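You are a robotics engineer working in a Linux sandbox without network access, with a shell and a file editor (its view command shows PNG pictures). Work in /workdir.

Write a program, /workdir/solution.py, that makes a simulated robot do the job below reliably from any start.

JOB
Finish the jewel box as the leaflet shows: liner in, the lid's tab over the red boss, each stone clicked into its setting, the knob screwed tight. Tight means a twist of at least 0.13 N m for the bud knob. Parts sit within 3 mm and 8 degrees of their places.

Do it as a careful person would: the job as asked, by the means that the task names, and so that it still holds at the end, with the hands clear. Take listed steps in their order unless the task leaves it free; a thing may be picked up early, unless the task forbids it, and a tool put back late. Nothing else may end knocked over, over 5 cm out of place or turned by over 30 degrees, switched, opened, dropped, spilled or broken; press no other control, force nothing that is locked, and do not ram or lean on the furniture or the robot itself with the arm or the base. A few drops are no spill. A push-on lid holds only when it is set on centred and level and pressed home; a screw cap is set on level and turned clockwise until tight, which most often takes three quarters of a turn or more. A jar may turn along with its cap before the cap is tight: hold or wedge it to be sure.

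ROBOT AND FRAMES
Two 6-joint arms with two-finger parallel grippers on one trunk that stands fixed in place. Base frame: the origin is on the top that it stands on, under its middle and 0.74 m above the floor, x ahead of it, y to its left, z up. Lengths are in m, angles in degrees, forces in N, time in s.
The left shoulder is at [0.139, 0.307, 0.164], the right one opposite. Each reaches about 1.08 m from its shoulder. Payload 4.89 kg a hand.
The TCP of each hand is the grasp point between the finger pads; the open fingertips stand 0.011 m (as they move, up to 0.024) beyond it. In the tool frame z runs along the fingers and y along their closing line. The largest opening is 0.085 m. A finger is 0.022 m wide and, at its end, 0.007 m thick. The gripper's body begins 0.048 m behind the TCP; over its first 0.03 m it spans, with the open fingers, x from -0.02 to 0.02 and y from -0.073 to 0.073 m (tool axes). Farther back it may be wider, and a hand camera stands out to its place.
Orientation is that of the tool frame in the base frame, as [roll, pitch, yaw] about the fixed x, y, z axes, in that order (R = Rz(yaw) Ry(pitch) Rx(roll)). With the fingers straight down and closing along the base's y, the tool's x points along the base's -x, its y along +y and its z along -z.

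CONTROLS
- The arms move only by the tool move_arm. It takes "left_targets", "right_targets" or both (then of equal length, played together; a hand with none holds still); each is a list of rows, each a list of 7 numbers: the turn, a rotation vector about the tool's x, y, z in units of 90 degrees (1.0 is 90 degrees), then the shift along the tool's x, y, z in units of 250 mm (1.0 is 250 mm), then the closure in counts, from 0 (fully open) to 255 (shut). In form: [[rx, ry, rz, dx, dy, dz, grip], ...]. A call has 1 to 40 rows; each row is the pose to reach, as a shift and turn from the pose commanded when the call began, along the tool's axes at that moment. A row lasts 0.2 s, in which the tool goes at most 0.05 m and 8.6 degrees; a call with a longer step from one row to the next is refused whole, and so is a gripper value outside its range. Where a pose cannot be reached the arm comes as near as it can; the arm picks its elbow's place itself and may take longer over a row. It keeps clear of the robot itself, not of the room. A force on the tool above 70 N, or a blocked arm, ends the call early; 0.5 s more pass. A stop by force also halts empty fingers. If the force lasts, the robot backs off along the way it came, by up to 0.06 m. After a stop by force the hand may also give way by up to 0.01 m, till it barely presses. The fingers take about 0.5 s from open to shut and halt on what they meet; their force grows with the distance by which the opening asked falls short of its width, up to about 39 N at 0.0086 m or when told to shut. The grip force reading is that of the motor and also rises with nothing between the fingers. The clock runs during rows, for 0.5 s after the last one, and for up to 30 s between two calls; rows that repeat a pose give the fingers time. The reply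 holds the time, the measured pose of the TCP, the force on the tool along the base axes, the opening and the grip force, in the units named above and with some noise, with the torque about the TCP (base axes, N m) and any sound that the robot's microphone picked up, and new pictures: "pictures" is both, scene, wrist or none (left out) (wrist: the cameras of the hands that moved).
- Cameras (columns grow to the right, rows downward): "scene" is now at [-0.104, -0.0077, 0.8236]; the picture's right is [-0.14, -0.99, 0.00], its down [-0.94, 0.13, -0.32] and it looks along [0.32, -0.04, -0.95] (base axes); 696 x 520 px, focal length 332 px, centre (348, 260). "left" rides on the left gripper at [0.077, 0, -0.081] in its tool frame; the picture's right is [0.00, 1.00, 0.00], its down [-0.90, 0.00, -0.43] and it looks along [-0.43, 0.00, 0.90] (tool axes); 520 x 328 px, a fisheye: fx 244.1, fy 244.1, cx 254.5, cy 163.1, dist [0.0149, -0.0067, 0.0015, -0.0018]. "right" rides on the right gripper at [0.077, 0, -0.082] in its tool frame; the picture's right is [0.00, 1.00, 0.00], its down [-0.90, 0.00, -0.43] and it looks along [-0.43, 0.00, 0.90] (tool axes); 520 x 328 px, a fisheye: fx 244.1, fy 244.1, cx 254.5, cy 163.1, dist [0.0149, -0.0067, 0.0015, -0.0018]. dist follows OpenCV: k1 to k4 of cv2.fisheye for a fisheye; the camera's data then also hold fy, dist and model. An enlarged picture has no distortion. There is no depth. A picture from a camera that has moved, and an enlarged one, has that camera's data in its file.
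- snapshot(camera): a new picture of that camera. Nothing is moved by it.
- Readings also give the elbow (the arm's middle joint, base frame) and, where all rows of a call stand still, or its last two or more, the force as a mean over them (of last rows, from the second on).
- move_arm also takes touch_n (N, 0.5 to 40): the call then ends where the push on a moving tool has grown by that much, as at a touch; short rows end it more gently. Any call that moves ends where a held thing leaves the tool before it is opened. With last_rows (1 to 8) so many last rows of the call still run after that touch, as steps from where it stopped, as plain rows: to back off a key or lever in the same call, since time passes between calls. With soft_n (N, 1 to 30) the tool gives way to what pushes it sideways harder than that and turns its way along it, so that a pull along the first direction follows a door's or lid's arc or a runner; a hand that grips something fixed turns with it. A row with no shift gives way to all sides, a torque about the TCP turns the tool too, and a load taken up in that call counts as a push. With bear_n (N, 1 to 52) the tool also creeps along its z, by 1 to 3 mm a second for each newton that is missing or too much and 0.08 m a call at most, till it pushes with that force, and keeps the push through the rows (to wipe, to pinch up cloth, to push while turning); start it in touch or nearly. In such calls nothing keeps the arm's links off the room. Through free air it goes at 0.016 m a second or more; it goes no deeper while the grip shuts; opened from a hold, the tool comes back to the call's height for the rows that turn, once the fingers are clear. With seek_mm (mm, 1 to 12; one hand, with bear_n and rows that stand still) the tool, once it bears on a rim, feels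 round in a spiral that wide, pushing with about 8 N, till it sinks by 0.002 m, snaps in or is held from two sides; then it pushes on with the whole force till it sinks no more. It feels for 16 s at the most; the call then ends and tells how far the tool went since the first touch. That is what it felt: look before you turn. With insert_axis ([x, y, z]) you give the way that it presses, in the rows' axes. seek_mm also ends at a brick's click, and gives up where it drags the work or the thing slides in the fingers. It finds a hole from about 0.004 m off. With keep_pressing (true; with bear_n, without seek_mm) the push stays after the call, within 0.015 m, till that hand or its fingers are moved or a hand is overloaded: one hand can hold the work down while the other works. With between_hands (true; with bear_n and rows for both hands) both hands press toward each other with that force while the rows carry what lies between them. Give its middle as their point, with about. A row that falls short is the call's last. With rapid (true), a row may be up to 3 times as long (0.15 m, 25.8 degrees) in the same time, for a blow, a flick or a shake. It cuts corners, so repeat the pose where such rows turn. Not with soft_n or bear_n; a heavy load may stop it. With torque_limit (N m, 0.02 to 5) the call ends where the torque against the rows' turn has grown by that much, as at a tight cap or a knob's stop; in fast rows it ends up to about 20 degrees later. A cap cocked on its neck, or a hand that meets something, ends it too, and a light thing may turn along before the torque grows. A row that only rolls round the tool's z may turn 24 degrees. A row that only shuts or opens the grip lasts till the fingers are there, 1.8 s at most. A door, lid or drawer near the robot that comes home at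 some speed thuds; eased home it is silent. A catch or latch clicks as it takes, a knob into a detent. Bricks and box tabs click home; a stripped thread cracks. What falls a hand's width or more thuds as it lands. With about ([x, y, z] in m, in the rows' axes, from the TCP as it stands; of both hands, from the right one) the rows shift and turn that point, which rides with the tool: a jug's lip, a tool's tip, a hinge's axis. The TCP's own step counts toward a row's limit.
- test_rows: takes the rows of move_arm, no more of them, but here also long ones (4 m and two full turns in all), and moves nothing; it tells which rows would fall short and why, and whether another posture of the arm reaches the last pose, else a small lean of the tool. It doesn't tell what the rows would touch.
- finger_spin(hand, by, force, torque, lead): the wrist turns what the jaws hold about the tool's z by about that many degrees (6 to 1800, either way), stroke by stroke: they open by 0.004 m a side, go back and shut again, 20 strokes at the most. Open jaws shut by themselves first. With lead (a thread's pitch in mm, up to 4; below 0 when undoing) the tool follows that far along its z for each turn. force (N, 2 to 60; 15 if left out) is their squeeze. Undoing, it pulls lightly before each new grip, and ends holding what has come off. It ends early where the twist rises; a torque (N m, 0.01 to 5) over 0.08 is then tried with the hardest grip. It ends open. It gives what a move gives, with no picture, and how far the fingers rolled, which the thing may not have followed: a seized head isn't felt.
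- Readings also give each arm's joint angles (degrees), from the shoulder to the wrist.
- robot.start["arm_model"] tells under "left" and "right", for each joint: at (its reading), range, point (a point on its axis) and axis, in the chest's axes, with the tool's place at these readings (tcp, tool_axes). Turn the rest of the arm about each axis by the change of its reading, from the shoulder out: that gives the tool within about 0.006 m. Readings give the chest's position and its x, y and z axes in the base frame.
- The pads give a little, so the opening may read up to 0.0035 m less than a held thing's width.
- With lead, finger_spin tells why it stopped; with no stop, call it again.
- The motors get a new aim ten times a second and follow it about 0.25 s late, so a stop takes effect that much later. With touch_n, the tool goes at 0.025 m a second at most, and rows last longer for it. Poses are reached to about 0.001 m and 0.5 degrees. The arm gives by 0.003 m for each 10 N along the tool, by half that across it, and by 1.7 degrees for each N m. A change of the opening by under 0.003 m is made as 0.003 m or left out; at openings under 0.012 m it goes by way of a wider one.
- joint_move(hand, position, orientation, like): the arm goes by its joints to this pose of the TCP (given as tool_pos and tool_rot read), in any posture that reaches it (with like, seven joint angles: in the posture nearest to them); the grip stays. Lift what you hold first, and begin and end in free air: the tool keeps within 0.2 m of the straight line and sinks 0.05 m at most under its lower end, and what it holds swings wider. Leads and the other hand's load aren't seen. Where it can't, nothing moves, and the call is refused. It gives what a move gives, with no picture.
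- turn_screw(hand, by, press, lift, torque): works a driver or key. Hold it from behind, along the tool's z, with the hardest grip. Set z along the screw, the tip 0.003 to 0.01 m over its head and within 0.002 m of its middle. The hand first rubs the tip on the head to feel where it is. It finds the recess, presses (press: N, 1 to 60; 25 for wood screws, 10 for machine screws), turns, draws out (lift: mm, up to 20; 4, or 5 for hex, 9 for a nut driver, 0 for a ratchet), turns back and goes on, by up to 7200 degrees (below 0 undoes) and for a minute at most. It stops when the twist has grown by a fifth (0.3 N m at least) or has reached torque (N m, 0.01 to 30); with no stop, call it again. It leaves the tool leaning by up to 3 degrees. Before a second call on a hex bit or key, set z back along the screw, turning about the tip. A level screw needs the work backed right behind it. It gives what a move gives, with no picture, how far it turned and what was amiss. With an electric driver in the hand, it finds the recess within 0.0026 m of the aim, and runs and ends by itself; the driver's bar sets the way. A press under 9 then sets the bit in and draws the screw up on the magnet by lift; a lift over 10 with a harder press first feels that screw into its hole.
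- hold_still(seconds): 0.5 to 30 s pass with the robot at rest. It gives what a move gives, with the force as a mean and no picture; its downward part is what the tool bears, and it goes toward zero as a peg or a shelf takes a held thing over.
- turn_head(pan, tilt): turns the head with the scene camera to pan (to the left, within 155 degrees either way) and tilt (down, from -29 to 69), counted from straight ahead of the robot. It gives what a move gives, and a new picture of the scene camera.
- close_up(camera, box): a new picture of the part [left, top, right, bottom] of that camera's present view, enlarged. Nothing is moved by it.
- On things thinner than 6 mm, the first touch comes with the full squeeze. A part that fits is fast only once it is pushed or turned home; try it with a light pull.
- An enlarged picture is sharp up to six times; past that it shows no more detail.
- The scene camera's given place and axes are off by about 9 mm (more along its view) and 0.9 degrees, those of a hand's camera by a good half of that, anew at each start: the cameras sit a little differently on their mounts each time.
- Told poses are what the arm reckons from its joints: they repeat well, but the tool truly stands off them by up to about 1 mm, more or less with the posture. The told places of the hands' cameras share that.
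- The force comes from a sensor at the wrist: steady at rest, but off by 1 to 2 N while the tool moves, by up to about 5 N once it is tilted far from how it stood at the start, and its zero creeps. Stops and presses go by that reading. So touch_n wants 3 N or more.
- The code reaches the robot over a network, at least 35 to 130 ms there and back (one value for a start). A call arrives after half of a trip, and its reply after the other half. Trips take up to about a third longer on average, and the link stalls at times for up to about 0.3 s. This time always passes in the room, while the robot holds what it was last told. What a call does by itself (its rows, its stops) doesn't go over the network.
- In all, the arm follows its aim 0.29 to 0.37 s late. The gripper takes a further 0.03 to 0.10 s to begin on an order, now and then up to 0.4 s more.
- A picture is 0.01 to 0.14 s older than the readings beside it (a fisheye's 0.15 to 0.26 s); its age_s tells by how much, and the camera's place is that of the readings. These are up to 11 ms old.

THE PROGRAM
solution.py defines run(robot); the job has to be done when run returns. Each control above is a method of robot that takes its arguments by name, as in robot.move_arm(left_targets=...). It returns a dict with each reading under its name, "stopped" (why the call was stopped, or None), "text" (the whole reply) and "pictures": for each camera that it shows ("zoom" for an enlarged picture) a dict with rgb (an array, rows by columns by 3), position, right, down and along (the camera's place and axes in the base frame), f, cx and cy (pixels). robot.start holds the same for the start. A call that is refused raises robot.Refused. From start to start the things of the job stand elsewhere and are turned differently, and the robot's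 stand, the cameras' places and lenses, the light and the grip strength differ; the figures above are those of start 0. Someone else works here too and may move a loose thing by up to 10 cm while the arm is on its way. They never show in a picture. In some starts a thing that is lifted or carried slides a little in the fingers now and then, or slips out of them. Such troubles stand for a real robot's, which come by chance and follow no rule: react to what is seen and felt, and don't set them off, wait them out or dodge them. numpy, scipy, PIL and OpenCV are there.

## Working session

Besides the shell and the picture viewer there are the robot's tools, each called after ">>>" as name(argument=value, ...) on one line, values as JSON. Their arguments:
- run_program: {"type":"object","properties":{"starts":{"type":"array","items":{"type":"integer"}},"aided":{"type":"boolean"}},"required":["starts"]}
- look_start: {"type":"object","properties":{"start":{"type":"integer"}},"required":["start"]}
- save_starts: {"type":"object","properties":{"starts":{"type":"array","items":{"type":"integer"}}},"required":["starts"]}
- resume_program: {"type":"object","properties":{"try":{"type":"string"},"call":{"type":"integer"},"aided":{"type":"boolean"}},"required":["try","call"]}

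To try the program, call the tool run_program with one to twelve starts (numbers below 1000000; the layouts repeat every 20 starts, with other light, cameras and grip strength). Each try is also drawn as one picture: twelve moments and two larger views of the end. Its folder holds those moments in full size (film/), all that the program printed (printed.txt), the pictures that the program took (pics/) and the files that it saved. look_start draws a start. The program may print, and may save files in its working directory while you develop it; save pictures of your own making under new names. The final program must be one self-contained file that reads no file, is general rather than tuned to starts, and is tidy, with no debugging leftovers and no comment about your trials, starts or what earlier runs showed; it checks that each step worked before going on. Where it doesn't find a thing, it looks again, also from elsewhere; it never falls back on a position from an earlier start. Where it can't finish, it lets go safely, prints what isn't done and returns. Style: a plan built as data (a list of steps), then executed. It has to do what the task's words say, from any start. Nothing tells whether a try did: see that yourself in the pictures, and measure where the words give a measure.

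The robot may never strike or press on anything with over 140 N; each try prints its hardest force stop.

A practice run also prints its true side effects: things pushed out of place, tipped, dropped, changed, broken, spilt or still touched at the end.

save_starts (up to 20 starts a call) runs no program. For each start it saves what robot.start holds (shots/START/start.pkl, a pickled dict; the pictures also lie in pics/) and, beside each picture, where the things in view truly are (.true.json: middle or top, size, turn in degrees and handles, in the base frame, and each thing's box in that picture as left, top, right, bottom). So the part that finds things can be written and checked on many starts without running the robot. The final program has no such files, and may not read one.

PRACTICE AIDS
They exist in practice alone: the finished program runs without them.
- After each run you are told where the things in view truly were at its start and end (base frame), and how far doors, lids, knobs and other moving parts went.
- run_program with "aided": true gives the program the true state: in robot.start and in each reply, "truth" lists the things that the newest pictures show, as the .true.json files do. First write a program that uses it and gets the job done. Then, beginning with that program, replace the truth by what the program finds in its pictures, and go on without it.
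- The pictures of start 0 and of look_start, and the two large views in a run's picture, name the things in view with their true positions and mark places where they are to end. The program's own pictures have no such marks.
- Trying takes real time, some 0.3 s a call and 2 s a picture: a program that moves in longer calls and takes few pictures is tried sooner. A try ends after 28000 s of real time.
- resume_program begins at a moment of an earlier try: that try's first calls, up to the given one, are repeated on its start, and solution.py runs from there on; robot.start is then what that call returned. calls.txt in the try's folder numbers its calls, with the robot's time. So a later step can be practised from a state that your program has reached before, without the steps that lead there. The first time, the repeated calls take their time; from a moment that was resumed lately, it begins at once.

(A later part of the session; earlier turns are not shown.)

```bash
cd /workdir; ls -la . dev runs | head -100; cat dev/build.sh; cat dev/head.py dev/cam.py dev/shapes.py
```

```text
.:
total 64
drwxr-xr-x  8 agent agent  4096 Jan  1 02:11 .
drwxr-xr-x 22 root  root   4096 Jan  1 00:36 ..
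drwxr-xr-x  3 agent agent  4096 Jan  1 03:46 dev
drwxr-xr-x  2 agent agent  4096 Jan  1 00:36 pics
drwxr-xr-x 38 agent agent  4096 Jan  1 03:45 runs
drwxr-xr-x 22 agent agent  4096 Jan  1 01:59 shots
-rw-r--r--  1 agent agent 31310 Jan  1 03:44 solution.py
drwxr-xr-x  3 agent agent  4096 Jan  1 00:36 start0
drwxr-xr-x  2 agent agent  4096 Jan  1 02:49 tmp

dev:
total 216
drwxr-xr-x 3 agent agent  4096 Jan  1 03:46 .
drwxr-xr-x 8 agent agent  4096 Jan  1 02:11 ..
-rw-r--r-- 1 agent agent  6390 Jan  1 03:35 arm.py
-rw-r--r-- 1 agent agent 14668 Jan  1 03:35 bench.py
-rwxr-xr-x 1 agent agent   264 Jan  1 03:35 build.sh
-rw-r--r-- 1 agent agent  1482 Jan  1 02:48 cal0.py
-rw-r--r-- 1 agent agent  4660 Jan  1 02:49 cal1.py
-rw-r--r-- 1 agent agent  5731 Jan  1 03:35 cam.py
-rw-r--r-- 1 agent agent   763 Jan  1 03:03 data.py
-rw-r--r-- 1 agent agent  2004 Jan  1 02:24 e1.py
-rw-r--r-- 1 agent agent  1721 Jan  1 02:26 e2.py
-rw-r--r-- 1 agent agent  1037 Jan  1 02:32 e3.py
-rw-r--r-- 1 agent agent   745 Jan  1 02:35 e4.py
-rw-r--r-- 1 agent agent  2597 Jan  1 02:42 e5.py
-rw-r--r-- 1 agent agent  1260 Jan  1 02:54 e6.py
-rw-r--r-- 1 agent agent  2585 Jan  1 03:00 e7.py
-rw-r--r-- 1 agent agent   835 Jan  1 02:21 evprobe.py
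-rw-r--r-- 1 agent agent  6403 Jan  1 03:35 geo.py
-rw-r--r-- 1 agent agent   617 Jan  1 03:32 head.py
-rw-r--r-- 1 agent agent  5029 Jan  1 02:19 kin.py
-rw-r--r-- 1 agent agent  1839 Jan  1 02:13 lib0.py
-rw-r--r-- 1 agent agent  3724 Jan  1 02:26 lib1.py
-rw-r--r-- 1 agent agent  2539 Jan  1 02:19 mkprobe.py
-rw-r--r-- 1 agent agent   630 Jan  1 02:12 mont.py
drwxr-xr-x 2 agent agent  4096 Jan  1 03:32 old
-rw-r--r-- 1 agent agent   973 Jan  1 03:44 p1.py
-rw-r--r-- 1 agent agent  3863 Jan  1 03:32 shapes.py
-rw-r--r-- 1 agent agent  4221 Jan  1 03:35 shim.py
-rw-r--r-- 1 agent agent   968 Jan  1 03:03 t_cal.py
-rw-r--r-- 1 agent agent  1170 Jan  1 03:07 t_cal2.py
-rw-r--r-- 1 agent agent  1208 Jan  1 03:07 t_cal3.py
-rw-r--r-- 1 agent agent  2304 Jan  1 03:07 t_col.py
-rw-r--r-- 1 agent agent   851 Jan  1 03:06 t_edge.py
-rw-r--r-- 1 agent agent  1021 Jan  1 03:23 t_feat.py
-rw-r--r-- 1 agent agent  2215 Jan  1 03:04 t_fit.py
-rw-r--r-- 1 agent agent  1077 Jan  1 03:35 t_geo.py
-rw-r--r-- 1 agent agent   733 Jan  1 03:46 t_p1.py
-rw-r--r-- 1 agent agent  2617 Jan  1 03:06 t_shape.py
-rw-r--r-- 1 agent agent   239 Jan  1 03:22 t_show.py
-rw-r--r-- 1 agent agent   291 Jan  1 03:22 t_show2.py
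-rw-r--r-- 1 agent agent  2884 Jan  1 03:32 t_spot.py
-rw-r--r-- 1 agent agent   841 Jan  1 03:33 t_x.py
-rw-r--r-- 1 agent agent   643 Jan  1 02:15 tri.py
-rw-r--r-- 1 agent agent  7334 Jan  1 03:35 vis.py

runs:
total 152
drwxr-xr-x 38 agent agent 4096 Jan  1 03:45 .
drwxr-xr-x  8 agent agent 4096 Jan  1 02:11 ..
drwxr-xr-x  3 agent agent 4096 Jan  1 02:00 002_start1
drwxr-xr-x  4 agent agent 4096 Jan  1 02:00 003_start0
drwxr-xr-x  4 agent agent 4096 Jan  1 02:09 004_start0
drwxr-xr-x  4 agent agent 4096 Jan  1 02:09 004_start1
drwxr-xr-x  4 agent agent 4096 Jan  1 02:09 004_start2
drwxr-xr-x  4 agent agent 4096 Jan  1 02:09 004_start3
drwxr-xr-x  4 agent agent 4096 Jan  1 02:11 005_start0
drwxr-xr-x  4 agent agent 4096 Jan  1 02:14 006_start0
drwxr-xr-x  4 agent agent 4096 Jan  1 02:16 007_start1
drwxr-xr-x  4 agent agent 4096 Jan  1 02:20 008_start1
drwxr-xr-x  4 agent agent 4096 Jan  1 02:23 009_start1
drwxr-xr-x  4 agent agent 4096 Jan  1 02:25 010_start1
drwxr-xr-x  4 agent agent 4096 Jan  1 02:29 011_start1
drwxr-xr-x  4 agent agent 4096 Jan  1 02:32 012_start1
drwxr-xr-x  4 agent agent 4096 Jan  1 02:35 013_start1
drwxr-xr-x  4 agent agent 4096 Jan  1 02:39 014_start1
drwxr-xr-x  4 agent agent 4096 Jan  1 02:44 015_start0
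drwxr-xr-x  4 agent agent 4096 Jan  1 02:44 015_start1
drwxr-xr-x  4 agent agent 4096 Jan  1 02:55 016_start1
drwxr-xr-x  4 agent agent 4096 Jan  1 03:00 017_start10
drwxr-xr-x  4 agent agent 4096 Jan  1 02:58 017_start11
drwxr-xr-x  4 agent agent 4096 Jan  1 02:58 017_start2
drwxr-xr-x  4 agent agent 4096 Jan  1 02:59 017_start3
drwxr-xr-x  4 agent agent 4096 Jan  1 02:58 017_start4
drwxr-xr-x  4 agent agent 4096 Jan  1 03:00 017_start5
drwxr-xr-x  4 agent agent 4096 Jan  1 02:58 017_start6
drwxr-xr-x  4 agent agent 4096 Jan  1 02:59 017_start7
drwxr-xr-x  4 agent agent 4096 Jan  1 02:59 017_start8
drwxr-xr-x  4 agent agent 4096 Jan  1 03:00 017_start9
drwxr-xr-x  4 agent agent 4096 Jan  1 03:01 018_start2
drwxr-xr-x  4 agent agent 4096 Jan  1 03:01 018_start4
drwxr-xr-x  4 agent agent 4096 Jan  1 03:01 018_start6
drwxr-xr-x  4 agent agent 4096 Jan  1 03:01 018_start7
drwxr-xr-x  4 agent agent 4096 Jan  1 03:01 018_start8
drwxr-xr-x  4 agent agent 4096 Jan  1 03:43 019_start2
drwxr-xr-x  4 agent agent 4096 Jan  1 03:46 020_start2
#!/bin/bash
# build.sh [dev]
cd /workdir/dev
cat head.py cam.py shapes.py vis.py geo.py arm.py bench.py > ../solution.py
[ "$1" = dev ] && cat shim.py >> ../solution.py
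python3 -c "import ast;ast.parse(open('/workdir/solution.py').read())" && wc -l ../solution.py
"""Assembles the jewel box: liner, lid, eight stones, lotus collar and bud knob."""
import itertools
from dataclasses import dataclass, replace
from functools import cached_property

import cv2
import numpy as np
from scipy.optimize import least_squares
from scipy.spatial.transform import Rotation

UP = np.array([0.0, 0.0, 1.0])
QUARTERS = (0, 90, -90, 180)


class Trouble(Exception):
    """A step did not go as it should."""


def turn_z(degrees):
    return Rotation.from_euler("z", degrees, degrees=True).as_matrix()


def wrap(degrees, period=360.0):
    return (degrees + period / 2) % period - period / 2


# ---------------------------------------------------------------- cameras

class View:
    """An enlarged picture. `fix` (turn and shift, camera axes) corrects the camera's told place."""

    def __init__(self, camera, picture, fix=np.zeros(6)):
        self.camera, self.picture = camera, picture
        told = np.column_stack([picture[name] for name in ("right", "down", "along")])
        self.eye = np.array(picture["position"]) + told @ fix[3:]
        self.axes = told @ Rotation.from_rotvec(fix[:3]).as_matrix()
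        self.focus, self.centre = picture["f"], np.array([picture["cx"], picture["cy"]])
        self.size = np.array(picture["rgb"].shape[1::-1])

    @cached_property
    def rgb(self):
        return cv2.GaussianBlur(self.picture["rgb"].astype(np.float32), (0, 0), 0.8) + 8.0

    @cached_property
    def tint(self):
        """Log of red/green, green/blue and brightness, each counted from the wood's."""
        red, green, blue = np.moveaxis(np.log(self.rgb), -1, 0)
        tint = np.dstack([red - green, green - blue, green])
        brown = np.hypot(tint[..., 0] - 0.3, tint[..., 1] - 0.35) < 0.25
        return tint - np.median(tint[brown] if brown.any() else tint[0], axis=0)

    @cached_property
    def wood(self):
        plain = (np.hypot(self.tint[..., 0], self.tint[..., 1]) < 0.18).astype(np.uint8)
        return cv2.morphologyEx(plain, cv2.MORPH_CLOSE, np.ones((5, 5))).astype(np.float32)

    def pixel(self, points):
        local = (points - self.eye) @ self.axes
        return self.centre + self.focus * local[..., :2] / np.maximum(local[..., 2:], 1e-3) - 0.5

    def level(self, pixels, z=0.0):
        """Where the rays through these pixels meet the height z."""
        flat = (pixels + 0.5 - self.centre) / self.focus
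        rays = flat @ self.axes[:, :2].T + self.axes[:, 2]
        return self.eye + rays * (z - self.eye[2]) / rays[..., 2:]

    def shows(self, pixels, border=2):
        return np.all((pixels >= border) & (pixels < self.size - border), axis=-1)


def sample(image, pixels):
    pixels = np.float32(pixels)
    return cv2.remap(image, pixels[..., 0], pixels[..., 1], cv2.INTER_LINEAR)


def summit(before, top, after):
    """Offset of a parabola's top from the middle one of three values."""
    return 0.5 * (before - after) / np.minimum(before - 2 * top + after, -1e-9)


def table_marks(view, grid):
    """The specks and scratches of the table as seen from above, and where they are in view."""
    pixels = view.pixel(grid)
    seen = np.float32(sample(view.wood, pixels) > 0.99)
    shade = sample(view.tint[..., 2], pixels) * seen
    fine, broad = (cv2.GaussianBlur(shade, (0, 0), s) / (cv2.GaussianBlur(seen, (0, 0), s) + 1e-6) for s in (1.1, 4))
    seen = cv2.erode(seen, np.ones((7, 7)))
    return (fine - broad) * seen, seen


def match_marks(views, middle, reach, half, step=0.0007):
    """Rows of (view, other view, pixel, other pixel) for marks that two views share."""
    ticks = np.arange(-0.2, 0.2, step)
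    grid = np.dstack([*np.meshgrid(middle[0] + ticks, middle[1] + ticks), np.zeros((len(ticks),) * 2)])
    maps = [table_marks(view, grid) for view in views]
    edge, matches = half + reach, []
    for i, j in itertools.combinations(range(len(views)), 2):
        (one, seen), (other, seen_too) = maps[i], maps[j]
        shared = cv2.blur(seen * seen_too, (2 * half + 1,) * 2) > 0.85
        shared = np.pad(shared[edge:-edge, edge:-edge], edge).astype(np.uint8)
        marks = cv2.goodFeaturesToTrack(one, 50, 0.02, 14, mask=shared, blockSize=9)
        for u, v in [] if marks is None else marks[:, 0].astype(int):
            likeness = cv2.matchTemplate(other[v - edge:v + edge + 1, u - edge:u + edge + 1],
                                         one[v - half:v + half + 1, u - half:u + half + 1], cv2.TM_CCOEFF_NORMED)
            _, best, _, (du, dv) = cv2.minMaxLoc(likeness)
            if best > 0.6 and 0 < du < 2 * reach and 0 < dv < 2 * reach:
                shift = np.array([du + summit(*likeness[dv, du - 1:du + 2]) - reach,
                                  dv + summit(*likeness[dv - 1:dv + 2, du]) - reach, 0]) * step
                matches.append([i, j, *views[i].pixel(grid[v, u]), *views[j].pixel(grid[v, u] + shift)])
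    return np.array(matches).reshape(-1, 6)


def calibrate(views, middle):
    """The fix for each camera that makes the table look the same in all these views."""
    cameras = sorted({view.camera for view in views})
    spread = np.tile([0.012, 0.012, 0.012, 0.005, 0.005, 0.012], len(cameras))

    def fixed(values):
        fixes = dict(zip(cameras, values.reshape(-1, 6)))
        return [View(view.camera, view.picture, fixes[view.camera]) for view in views]

    def gaps(values, matches):
        spots = np.array([view.level(matches[:, 2:].reshape(-1, 2, 2)) for view in fixed(values)])
        first, second, row = matches[:, 0].astype(int), matches[:, 1].astype(int), np.arange(len(matches))
        return (spots[first, row, 0] - spots[second, row, 1])[:, :2]

    values = 0 * spread
    for reach, half in ((56, 26), (6, 14)):
        matches = match_marks(fixed(values), middle, reach, half)
        for scale in (0.004, 0.001, 0.0003) if len(matches) else ():
            values = least_squares(lambda x: np.r_[gaps(x, matches).ravel(), 0.0003 * x / spread], values,
                                   loss="cauchy", f_scale=scale, x_scale=spread).x
    agreeing = matches[np.linalg.norm(gaps(values, matches), axis=1) < 0.0006]
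    if min(np.sum(agreeing[:, :2] == i) for i, view in enumerate(views) if view.camera != "scene") < 12:
        raise Trouble("the camera could not be calibrated on the table")
    return dict(zip(cameras, values.reshape(-1, 6)))


# ---------------------------------------------------------------- the things

def solid(profile, corner=None):
    """Points on a convex body given by (half width, height) rings: round, or square with that corner radius."""
    angles = np.radians(np.arange(0, 360, 7.5) + 3.75)
    ring = np.column_stack([np.cos(angles), np.sin(angles)])
    if corner is None:
        return np.vstack([np.c_[ring * half, np.full(len(ring), z)] for half, z in profile])
    return np.vstack([np.c_[np.sign(ring) * (half - corner) + ring * corner, np.full(len(ring), z)]
                      for half, z in profile])


@dataclass(frozen=True, eq=False)
class Kind:
    """Measures count from the middle of the underside; x runs toward the boss or tab, or along the ridge."""
    name: str
    colour: str
    body: np.ndarray    # points of the convex body that gives its outline
    blocks: tuple       # the room that it takes up, as blocks of (x, half width, corner radius, top)
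    repeats: float      # the turn after which it looks the same; 0 for a round thing
    grip: float = 0.0   # its width between the pads
    tips: float = 0.0   # the height of the fingertips when it is gripped

    @property
    def half(self):
        return self.body[:, 0].max()

    @property
    def large(self):
        return self.half > 0.03


DOME = solid([(0.0089, 0.0005), (0.0089, 0.0106), (0.008, 0.0123), (0.0062, 0.0135), (0.001, 0.015)])
CUSHION = solid([(0.008, 0), (0.00885, 0.001), (0.00885, 0.0126), (0.0077, 0.0138)], 0.002)
BUD = solid([(0.011, 0), (0.0129, 0.0025), (0.0129, 0.0125), (0.0102, 0.0178), (0.0025, 0.028)])

BOX = Kind("box", "gold", solid([(0.0636, 0), (0.0636, 0.0396)], 0.002), ((0, 0.065, 0, 0.04),), 360)
LINER = Kind("liner", "red", solid([(0.0589, 0.003), (0.0589, 0.0052)], 0.001),
             ((0, 0.06, 0, 0.026),), 180, 0.016, 0.01)
LID = Kind("lid", "gold", solid([(0.0659, 0.0056), (0.0659, 0.0085)], 0.0005),
           ((0, 0.066, 0, 0.011), (0.066, 0.016, 0, 0.009), (0, 0.012, 0.012, 0.04)), 360, 0.024, 0.014)
TURQUOISE = Kind("turquoise stone", "turquoise", CUSHION, ((0, 0.009, 0, 0.015),), 90, 0.018, 0.005)
CORAL = Kind("coral stone", "red", DOME, ((0, 0.009, 0.009, 0.015),), 0, 0.018, 0.005)
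LAPIS = Kind("lapis stone", "blue", DOME, ((0, 0.009, 0.009, 0.015),), 0, 0.018, 0.005)
COLLAR = Kind("lotus collar", "copper", solid([(0.0167, 0), (0.0171, 0.0065), (0.008, 0.008)]),
              ((0, 0.017, 0.017, 0.008),), 0, 0.034, 0.0015)
KNOB = Kind("bud knob", "gold", BUD, ((0, 0.013, 0.013, 0.028),), 0, 0.026, 0.002)


@dataclass(eq=False)
class Thing:
    """A thing of some kind, or a bare frame, and where it is."""
    kind: Kind
    at: np.ndarray
    axes: np.ndarray
    clarity: float = 0.0    # the share of its outline that a picture showed

    @property
    def yaw(self):
        return np.degrees(np.arctan2(self.axes[1, 0], self.axes[0, 0]))

    def point(self, local):
        return self.at + np.asarray(local) @ self.axes.T

    def local(self, points):
        return (points - self.at) @ self.axes

    def turned(self, degrees):
        return replace(self, axes=self.axes @ turn_z(degrees))

    def seen_from(self, frame):
        return replace(self, at=frame.local(self.at), axes=frame.axes.T @ self.axes)

    def carried_by(self, frame):
        return replace(self, at=frame.point(self.at), axes=frame.axes @ self.axes)

    def gap(self, points):
        """How far these points are from it, or from the space under it."""
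        local, gaps = self.local(points), []
        for x, half, corner, top in self.kind.blocks:
            beyond = np.maximum(np.abs(local[..., :2] - [x, 0]) - half + corner, 0)
            aside = np.maximum(np.linalg.norm(beyond, axis=-1) - corner, 0)
            gaps.append(np.hypot(aside, np.maximum(local[..., 2] - top, 0)))
        return np.min(gaps, axis=0)
```

```bash
cd /workdir; cat dev/vis.py dev/geo.py
```

```text
# ---------------------------------------------------------------- finding things

# How red/green and green/blue change from the surroundings to each colour. Copper's depends on the light.
TOWARD = {"turquoise": (-1.0, 0.0), "blue": (0.0, -1.0), "red": (0.9, -0.4), "gold": (0.0, 1.0)}
ON_TABLE = np.array([0.01, 0.01, 1e-5, 1e-5, 1e-5, 0.3])


def outline(view, thing, count=120):
    """Points of the thing (in its own frame) along its outline in the picture, with the outward normals."""
    body = thing.kind.body
    pixels = view.pixel(thing.point(body))
    start = cv2.convexHull(np.float32(pixels), returnPoints=False)[:, 0]
    end = np.roll(start, -1)
    sides = pixels[end] - pixels[start]
    lengths = np.linalg.norm(sides, axis=1)
    along = np.interp(np.linspace(0, lengths.sum(), count, endpoint=False), np.r_[0, lengths.cumsum()], range(len(start) + 1))
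    side, share = along.astype(int), (along % 1)[:, None]
    normals = sides[side][:, ::-1] * [1, -1] / lengths[side, None]
    return body[start[side]] * (1 - share) + body[end[side]] * share, normals


def find_edges(view, colour, pixels, normals, reach):
    """How far along each normal the colour ends, and how clearly. Shadows keep the hue, so they leave no edge."""
    steps = np.arange(-reach - 1.5, reach + 1.6, 0.5)
    lines = pixels[:, None] + steps[:, None] * normals[:, None]
    rgb = sample(view.rgb, lines)
    inner, outer = rgb[:, :-4], rgb[:, 4:]
    change = inner[..., :2] * outer[..., 1:] - inner[..., 1:] * outer[..., :2]
    level = (inner[..., :2] + outer[..., :2]) * (inner[..., 1:] + outer[..., 1:]) / 4 + 1
    hue = sample(view.tint, lines)[:, :-4, :2]
    toward = TOWARD.get(colour) or hue / np.maximum(np.linalg.norm(hue, axis=2, keepdims=True), 0.12)
    strength = (change / level * toward).sum(axis=2)
    rank = strength[:, 1:-1]
    if colour == "gold":  # a gleam along the edge looks like an edge too: take the outermost
        peak = (rank > 0.07) & (rank >= strength[:, :-2]) & (rank >= strength[:, 2:])
        rank = np.where(peak & (hue[:, 1:-1, 1] > 0.15), 100 + steps[3:-3], rank)
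    row, best = np.arange(len(pixels)), rank.argmax(axis=1) + 1
    scale = (toward / level)[row, best]
    around = [(change[row, best + k] * scale).sum(axis=1) for k in (-1, 0, 1)]
    return steps[best + 2] + 0.5 * np.clip(summit(*around), -2, 2), around[1] * view.shows(pixels, 4)


def fit(view, thing, spread=ON_TABLE, reach=0.005):
    """Lays the thing's outline on the picture's edges. `spread` is how freely it may shift and turn."""
    def moved(change):
        return Thing(thing.kind, thing.at + change[:3], Rotation.from_rotvec(change[3:]).as_matrix() @ thing.axes)

    widest = reach * view.focus / ((thing.at - view.eye) @ view.axes[:, 2])
    change = np.zeros(6)
    for span in np.ceil(np.maximum([widest, widest / 2, widest / 4, 3, 3], 3)):
        points, normals = outline(view, moved(change))
        pixels = view.pixel(moved(change).point(points))
        offset, strength = find_edges(view, thing.kind.colour, pixels, normals, span)
        weight = np.clip(strength / 0.15, 0, 1) ** 2

        def misses(x):
            return ((view.pixel(moved(x).point(points)) - pixels) * normals).sum(axis=1) - offset

        for _ in range(4):
            miss = misses(change)
            slope = np.column_stack([misses(change + 1e-5 * unit) - miss for unit in np.eye(6)]) / 1e-5
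            trust = weight / (1 + (miss / (0.2 * span)) ** 2) / 10
            change = change - np.linalg.solve(slope.T * trust @ slope + np.diag(spread ** -2.0),
                                              slope.T @ (trust * miss) + change / spread ** 2)
    return replace(moved(change), clarity=np.mean((strength > 0.05) & (np.abs(misses(change)) < 1.2)))


def colour_mask(tint, colour):
    red, yellow, light = np.moveaxis(tint, -1, 0)
    glare = (light > 0.3) & (np.hypot(red, yellow) > 0.12) & (red > -0.4)
    return {"turquoise": red < -0.4,
            "blue": yellow < -0.6,
            "red": (red > 0.3) & (yellow < 0.4 * red),
            "gold": (yellow > 0.17) & (yellow > 1.2 * red) & (red > -0.4),
            "copper": (red > 0.12) & (yellow > 0.3 * red) & (yellow < 1.2 * red) | glare}[colour]


def patch(view, thing, xs, ys, zs):
    """The tints on a flat grid of the thing's own points."""
    points = np.stack(np.meshgrid(xs, ys, zs, indexing="ij"), axis=-1).squeeze()
    return sample(view.tint, view.pixel(thing.point(points)))


def shows_tab(view, lid):
    tab, *beside = (np.median(patch(view, lid, np.linspace(0.071, 0.078, 5), y + np.linspace(-0.008, 0.008, 9), 0.0075),
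                              axis=(0, 1)) for y in (0, -0.03, 0.03))
    redder, _, brighter = tab - np.max(beside, axis=0)
    return max(redder, 0.3 * brighter) - 0.1


def shows_boss(view, box):
    tints = patch(view, box, 0.067, np.linspace(-0.005, 0.005, 9), np.linspace(0.01, 0.03, 9))
    return colour_mask(tints, "red").mean() - 0.15


def shows_ridge(view, liner):
    light = patch(view, liner, np.linspace(-0.04, 0.04, 41), np.linspace(-0.04, 0.04, 41), 0.02)[..., 2]
    return np.abs(np.diff(light.mean(axis=0))).sum() - np.abs(np.diff(light.mean(axis=1))).sum()


def facing(view, thing, shows_mark):
    """The square thing, turned so that its x lies on the mark; None if no mark shows."""
    best = max((thing.turned(quarter) for quarter in QUARTERS), key=lambda turned: shows_mark(view, turned))
    return best if shows_mark(view, best) > 0 else None


def guesses(view, kind, z):
    """A rough place for each patch of the kind's colour that has about its size, if it stands at height z."""
    closing = np.ones((7, 7) if kind in (LINER, COLLAR) else (3, 3))
    mask = cv2.morphologyEx(colour_mask(view.tint, kind.colour).astype(np.uint8), cv2.MORPH_CLOSE, closing)
    for blob in cv2.findContours(mask, cv2.RETR_LIST, cv2.CHAIN_APPROX_NONE)[0]:
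        hull = cv2.convexHull(blob)[:, 0]
        if len(hull) < 4 or cv2.contourArea(blob, oriented=True) > 0:
            continue
        level = z + kind.body[:, 2].max() * (1 if kind.repeats else 0.5)
        (x, y), _, angle = cv2.minAreaRect(np.float32(view.level(hull, level)[:, :2] * 1000))
        thing = Thing(kind, np.array([x / 1000, y / 1000, z]), turn_z(angle))
        drawn = cv2.convexHull(np.float32(view.pixel(thing.point(kind.body))))
        if 0.65 < cv2.contourArea(hull) / cv2.contourArea(drawn) < 1.5:
            yield thing


def on_wood(view, thing):
    angles = np.radians(np.arange(0, 360, 5))
    ring = np.column_stack([np.cos(angles), np.sin(angles), 0 * angles]) * (1.45 * thing.kind.half + 0.008)
    return sample(view.wood, view.pixel(thing.point(ring))[None]).mean() > 0.3


def spot(view, kind, z=0.0):
    """All things of this kind that the picture shows standing at height z."""
    for guess in guesses(view, kind, z):
        thing = max((fit(view, guess.turned(turn), reach=0.003 + 0.08 * kind.half)
                     for turn in ((0, 30, 60) if kind is TURQUOISE else (0,))), key=lambda fitted: fitted.clarity)
        if thing.clarity < (0.25 if kind.large else 0.45) or z == 0 and not on_wood(view, thing):
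            continue
        if kind in (LID, LINER):
            thing = facing(view, thing, shows_tab if kind is LID else shows_ridge)
        if thing:
            yield thing


# ---------------------------------------------------------------- the arms' geometry
# A pose is (x, y, z, yaw, lean): the TCP, the heading of the hand camera and the tilt about the closing line.

MIRROR = {"right": np.array([1.0, 1.0, 1.0]), "left": np.array([1.0, -1.0, 1.0])}
SHOULDER = np.array([0.06, -0.42, 0.164])   # of the right arm; the left arm is its mirror image
JOINT_RANGE = np.array([[-168, -93, 4, -64, -168, -174], [168, 110, 162, 271, 168, 174]])
# The camera mast, its plinth and the arms' columns, as (one end, other end, radius to keep clear).
POSTS = [((0, 0, 0.12), (-0.16, 0, 0.8), 0.018), ((0, 0, 0), (0, 0, 0.03), 0.055), ((0, 0, 0), (0, 0, 0.08), 0.04),
         ((0.06, -0.42, 0), (0.06, -0.42, 0.184), 0.085), ((0.06, 0.42, 0), (0.06, 0.42, 0.184), 0.085)]


def tool_axes(poses):
    poses = np.asarray(poses)
    return Rotation.from_euler("xyz", poses[..., [4, 4, 3]] * [0, 1, 1] + [180, 0, 0], degrees=True).as_matrix()


def raised(poses, by):
    return poses + np.array([0, 0, by, 0, 0])


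def tip_reach(opening):
    """How far the fingertips stand beyond the TCP."""
    return np.interp(opening, [0.018, 0.034, 0.044, 0.085], [0.0243, 0.0232, 0.022, 0.011])


def solve_arm(hand, poses):
    """The joint angles for these poses (NaN out of reach), and points along the forearm and wrist."""
    def dot(one, other):
        return np.sum(one * other, axis=1, keepdims=True)

    x, _, z = np.moveaxis(tool_axes(poses), -1, 0) * MIRROR[hand]
    centre = poses[:, :3] * MIRROR[hand] - 0.242 * z - SHOULDER
    with np.errstate(invalid="ignore"):
        swing = np.arctan2(centre[:, 1:2], centre[:, :1]) - np.arcsin(0.134 / np.hypot(centre[:, :1], centre[:, 1:2]))
        out = np.hstack([np.cos(swing), np.sin(swing), 0 * swing])
        side = np.cross(UP, out)
        nod = np.arccos(dot(z, side))
        link = np.cross(z, side) / np.sin(nod)
        wrist = centre - 0.1 * link - 0.134 * side
        bend = np.arccos((dot(wrist, wrist) - 0.425 ** 2 - 0.392 ** 2) / (2 * 0.425 * 0.392))
    lift = np.arctan2(dot(wrist, out), wrist[:, 2:]) - np.arctan2(0.392 * np.sin(bend), 0.425 + 0.392 * np.cos(bend))
    pitch = (lift + bend - np.arctan2(-link[:, 2:], dot(link, out)) + 1.3) % (2 * np.pi) - 1.3
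    roll = np.arctan2(-dot(x, np.cross(z, link)), -dot(x, link))
    elbow = 0.425 * (np.sin(lift) * out + np.cos(lift) * UP)
    links = np.vstack([np.linspace(elbow, wrist, 12), np.linspace(wrist, wrist + 0.134 * side, 4),
                       np.linspace(wrist + 0.134 * side, centre, 4)])
    return np.degrees(np.hstack([swing, lift, bend, pitch, nod, roll])), (links.swapaxes(0, 1) + SHOULDER) * MIRROR[hand]


def unwound(hand, poses):
    """The poses with their yaw counted the way that the last joint has to turn to get there."""
    poses = np.array(poses)
    joints, _ = solve_arm(hand, poses)
    wound = np.nan_to_num(MIRROR[hand][1] * (180 + joints[:, 0] - joints[:, 5]))
    poses[:, 3] = wound + wrap(poses[:, 3] - wound)
    return poses


def folded(hand, swing):
    """The pose of the arm drawn in, with its first joint at this angle."""
    place = SHOULDER + turn_z(swing) @ [0.345, 0.134, 0.334]
    return np.r_[place * MIRROR[hand], (180 + swing) * MIRROR[hand][1], 0]


def hand_balls(opening, load=None):
    """Balls (x, y, z, radius) in the tool frame that cover the hand and what it holds."""
    half, tip = opening / 2, tip_reach(opening)
    finger = [(x, half + 0.0035, tip - 0.0035, 0.0045) for x in (-0.007, 0, 0.007)]
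    finger += [(x, half + 0.007, tip - back, 0.008) for x in (-0.004, 0.004) for back in (0.014, 0.028)]
    finger += [(0, half + 0.012, tip - 0.044, 0.015), (0, 0.03 + 0.4 * half, -0.045, 0.019),
               (0, 0.04 + 0.25 * half, -0.065, 0.022)]
    body = [(0, 0, z, 0.04) for z in np.linspace(-0.09, -0.26, 6)] + [(0.05, 0, -0.1, 0.025), (0.078, 0, -0.095, 0.025)]
    balls = np.vstack([finger, np.multiply(finger, [1, -1, 1, 1]), body])
    if load:
        underside = [(x + half * u, half * v, 0) for x, half, _, _ in load.kind.blocks[:2]
                     for u, v in itertools.product(np.linspace(-1, 1, 7 if half > 0.03 else 3), repeat=2)]
        balls = np.vstack([balls, np.c_[load.point(underside), np.zeros(len(underside))]])
    return balls


def room(hand, poses, balls, things):
    """The least clearance of arm and hand at each pose; negative where the arm cannot be."""
    joints, links = solve_arm(hand, poses)
    centres = poses[:, None, :3] + balls[:, :3] @ tool_axes(poses).swapaxes(1, 2)
    gaps = [thing.gap(centres) - balls[:, 3] - 0.001 for thing in things]
    centres, radii = np.hstack([centres, links]), np.r_[balls[:, 3], np.full(links.shape[1], 0.04)]
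    for start, end, radius in POSTS:
        post, offsets = np.subtract(end, start), centres - start
        along = np.clip(offsets @ post / (post @ post), 0, 1)
        gaps.append(np.linalg.norm(offsets - along[..., None] * post, axis=-1) - radii - radius)
    possible = np.all((joints > JOINT_RANGE[0]) & (joints < JOINT_RANGE[1]), axis=1) & (joints[:, 2] < 140)
    return np.where(possible, np.hstack(gaps).min(axis=1), -1.0)


def trace(corners, stride=0.04):
    """Poses at most a row apart, from the first corner (left out) through all the others."""
    poses = []
    for start, end in zip(corners, corners[1:]):
        steps = max(np.linalg.norm((end - start)[:3]) / stride, np.linalg.norm((end - start)[3:]) / 8)
        poses += list(np.linspace(start, end, int(np.ceil(steps)) + 1)[1:])
    return np.array(poses or corners[-1:])


def routes(start, goal):
    """Corners of ways that lead up, across and down: first the low straight ones, then those with a halt to turn."""
    def at_least(level, pose):
        return raised(pose, max(level - pose[2], 0))

    for level in (0.065, 0.09, 0.115, 0.15):
        yield [start, at_least(level, start), at_least(level, goal), goal]
    halts = np.array(list(itertools.product((0.14, 0.22, 0.32), (-0.25, -0.12, 0, 0.12, 0.25))))
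    for halt in sorted(halts, key=lambda xy: np.linalg.norm(xy - start[:2]) + np.linalg.norm(xy - goal[:2])):
        for level, shares in itertools.product((0.09, 0.14), ((0, 1), (0, 0), (1, 1), (0.5, 0.5))):
            turns = [np.r_[halt, level, start[3:] + share * (goal - start)[3:]] for share in shares]
            yield [start, at_least(level, start), *turns, at_least(level, goal), goal]
```

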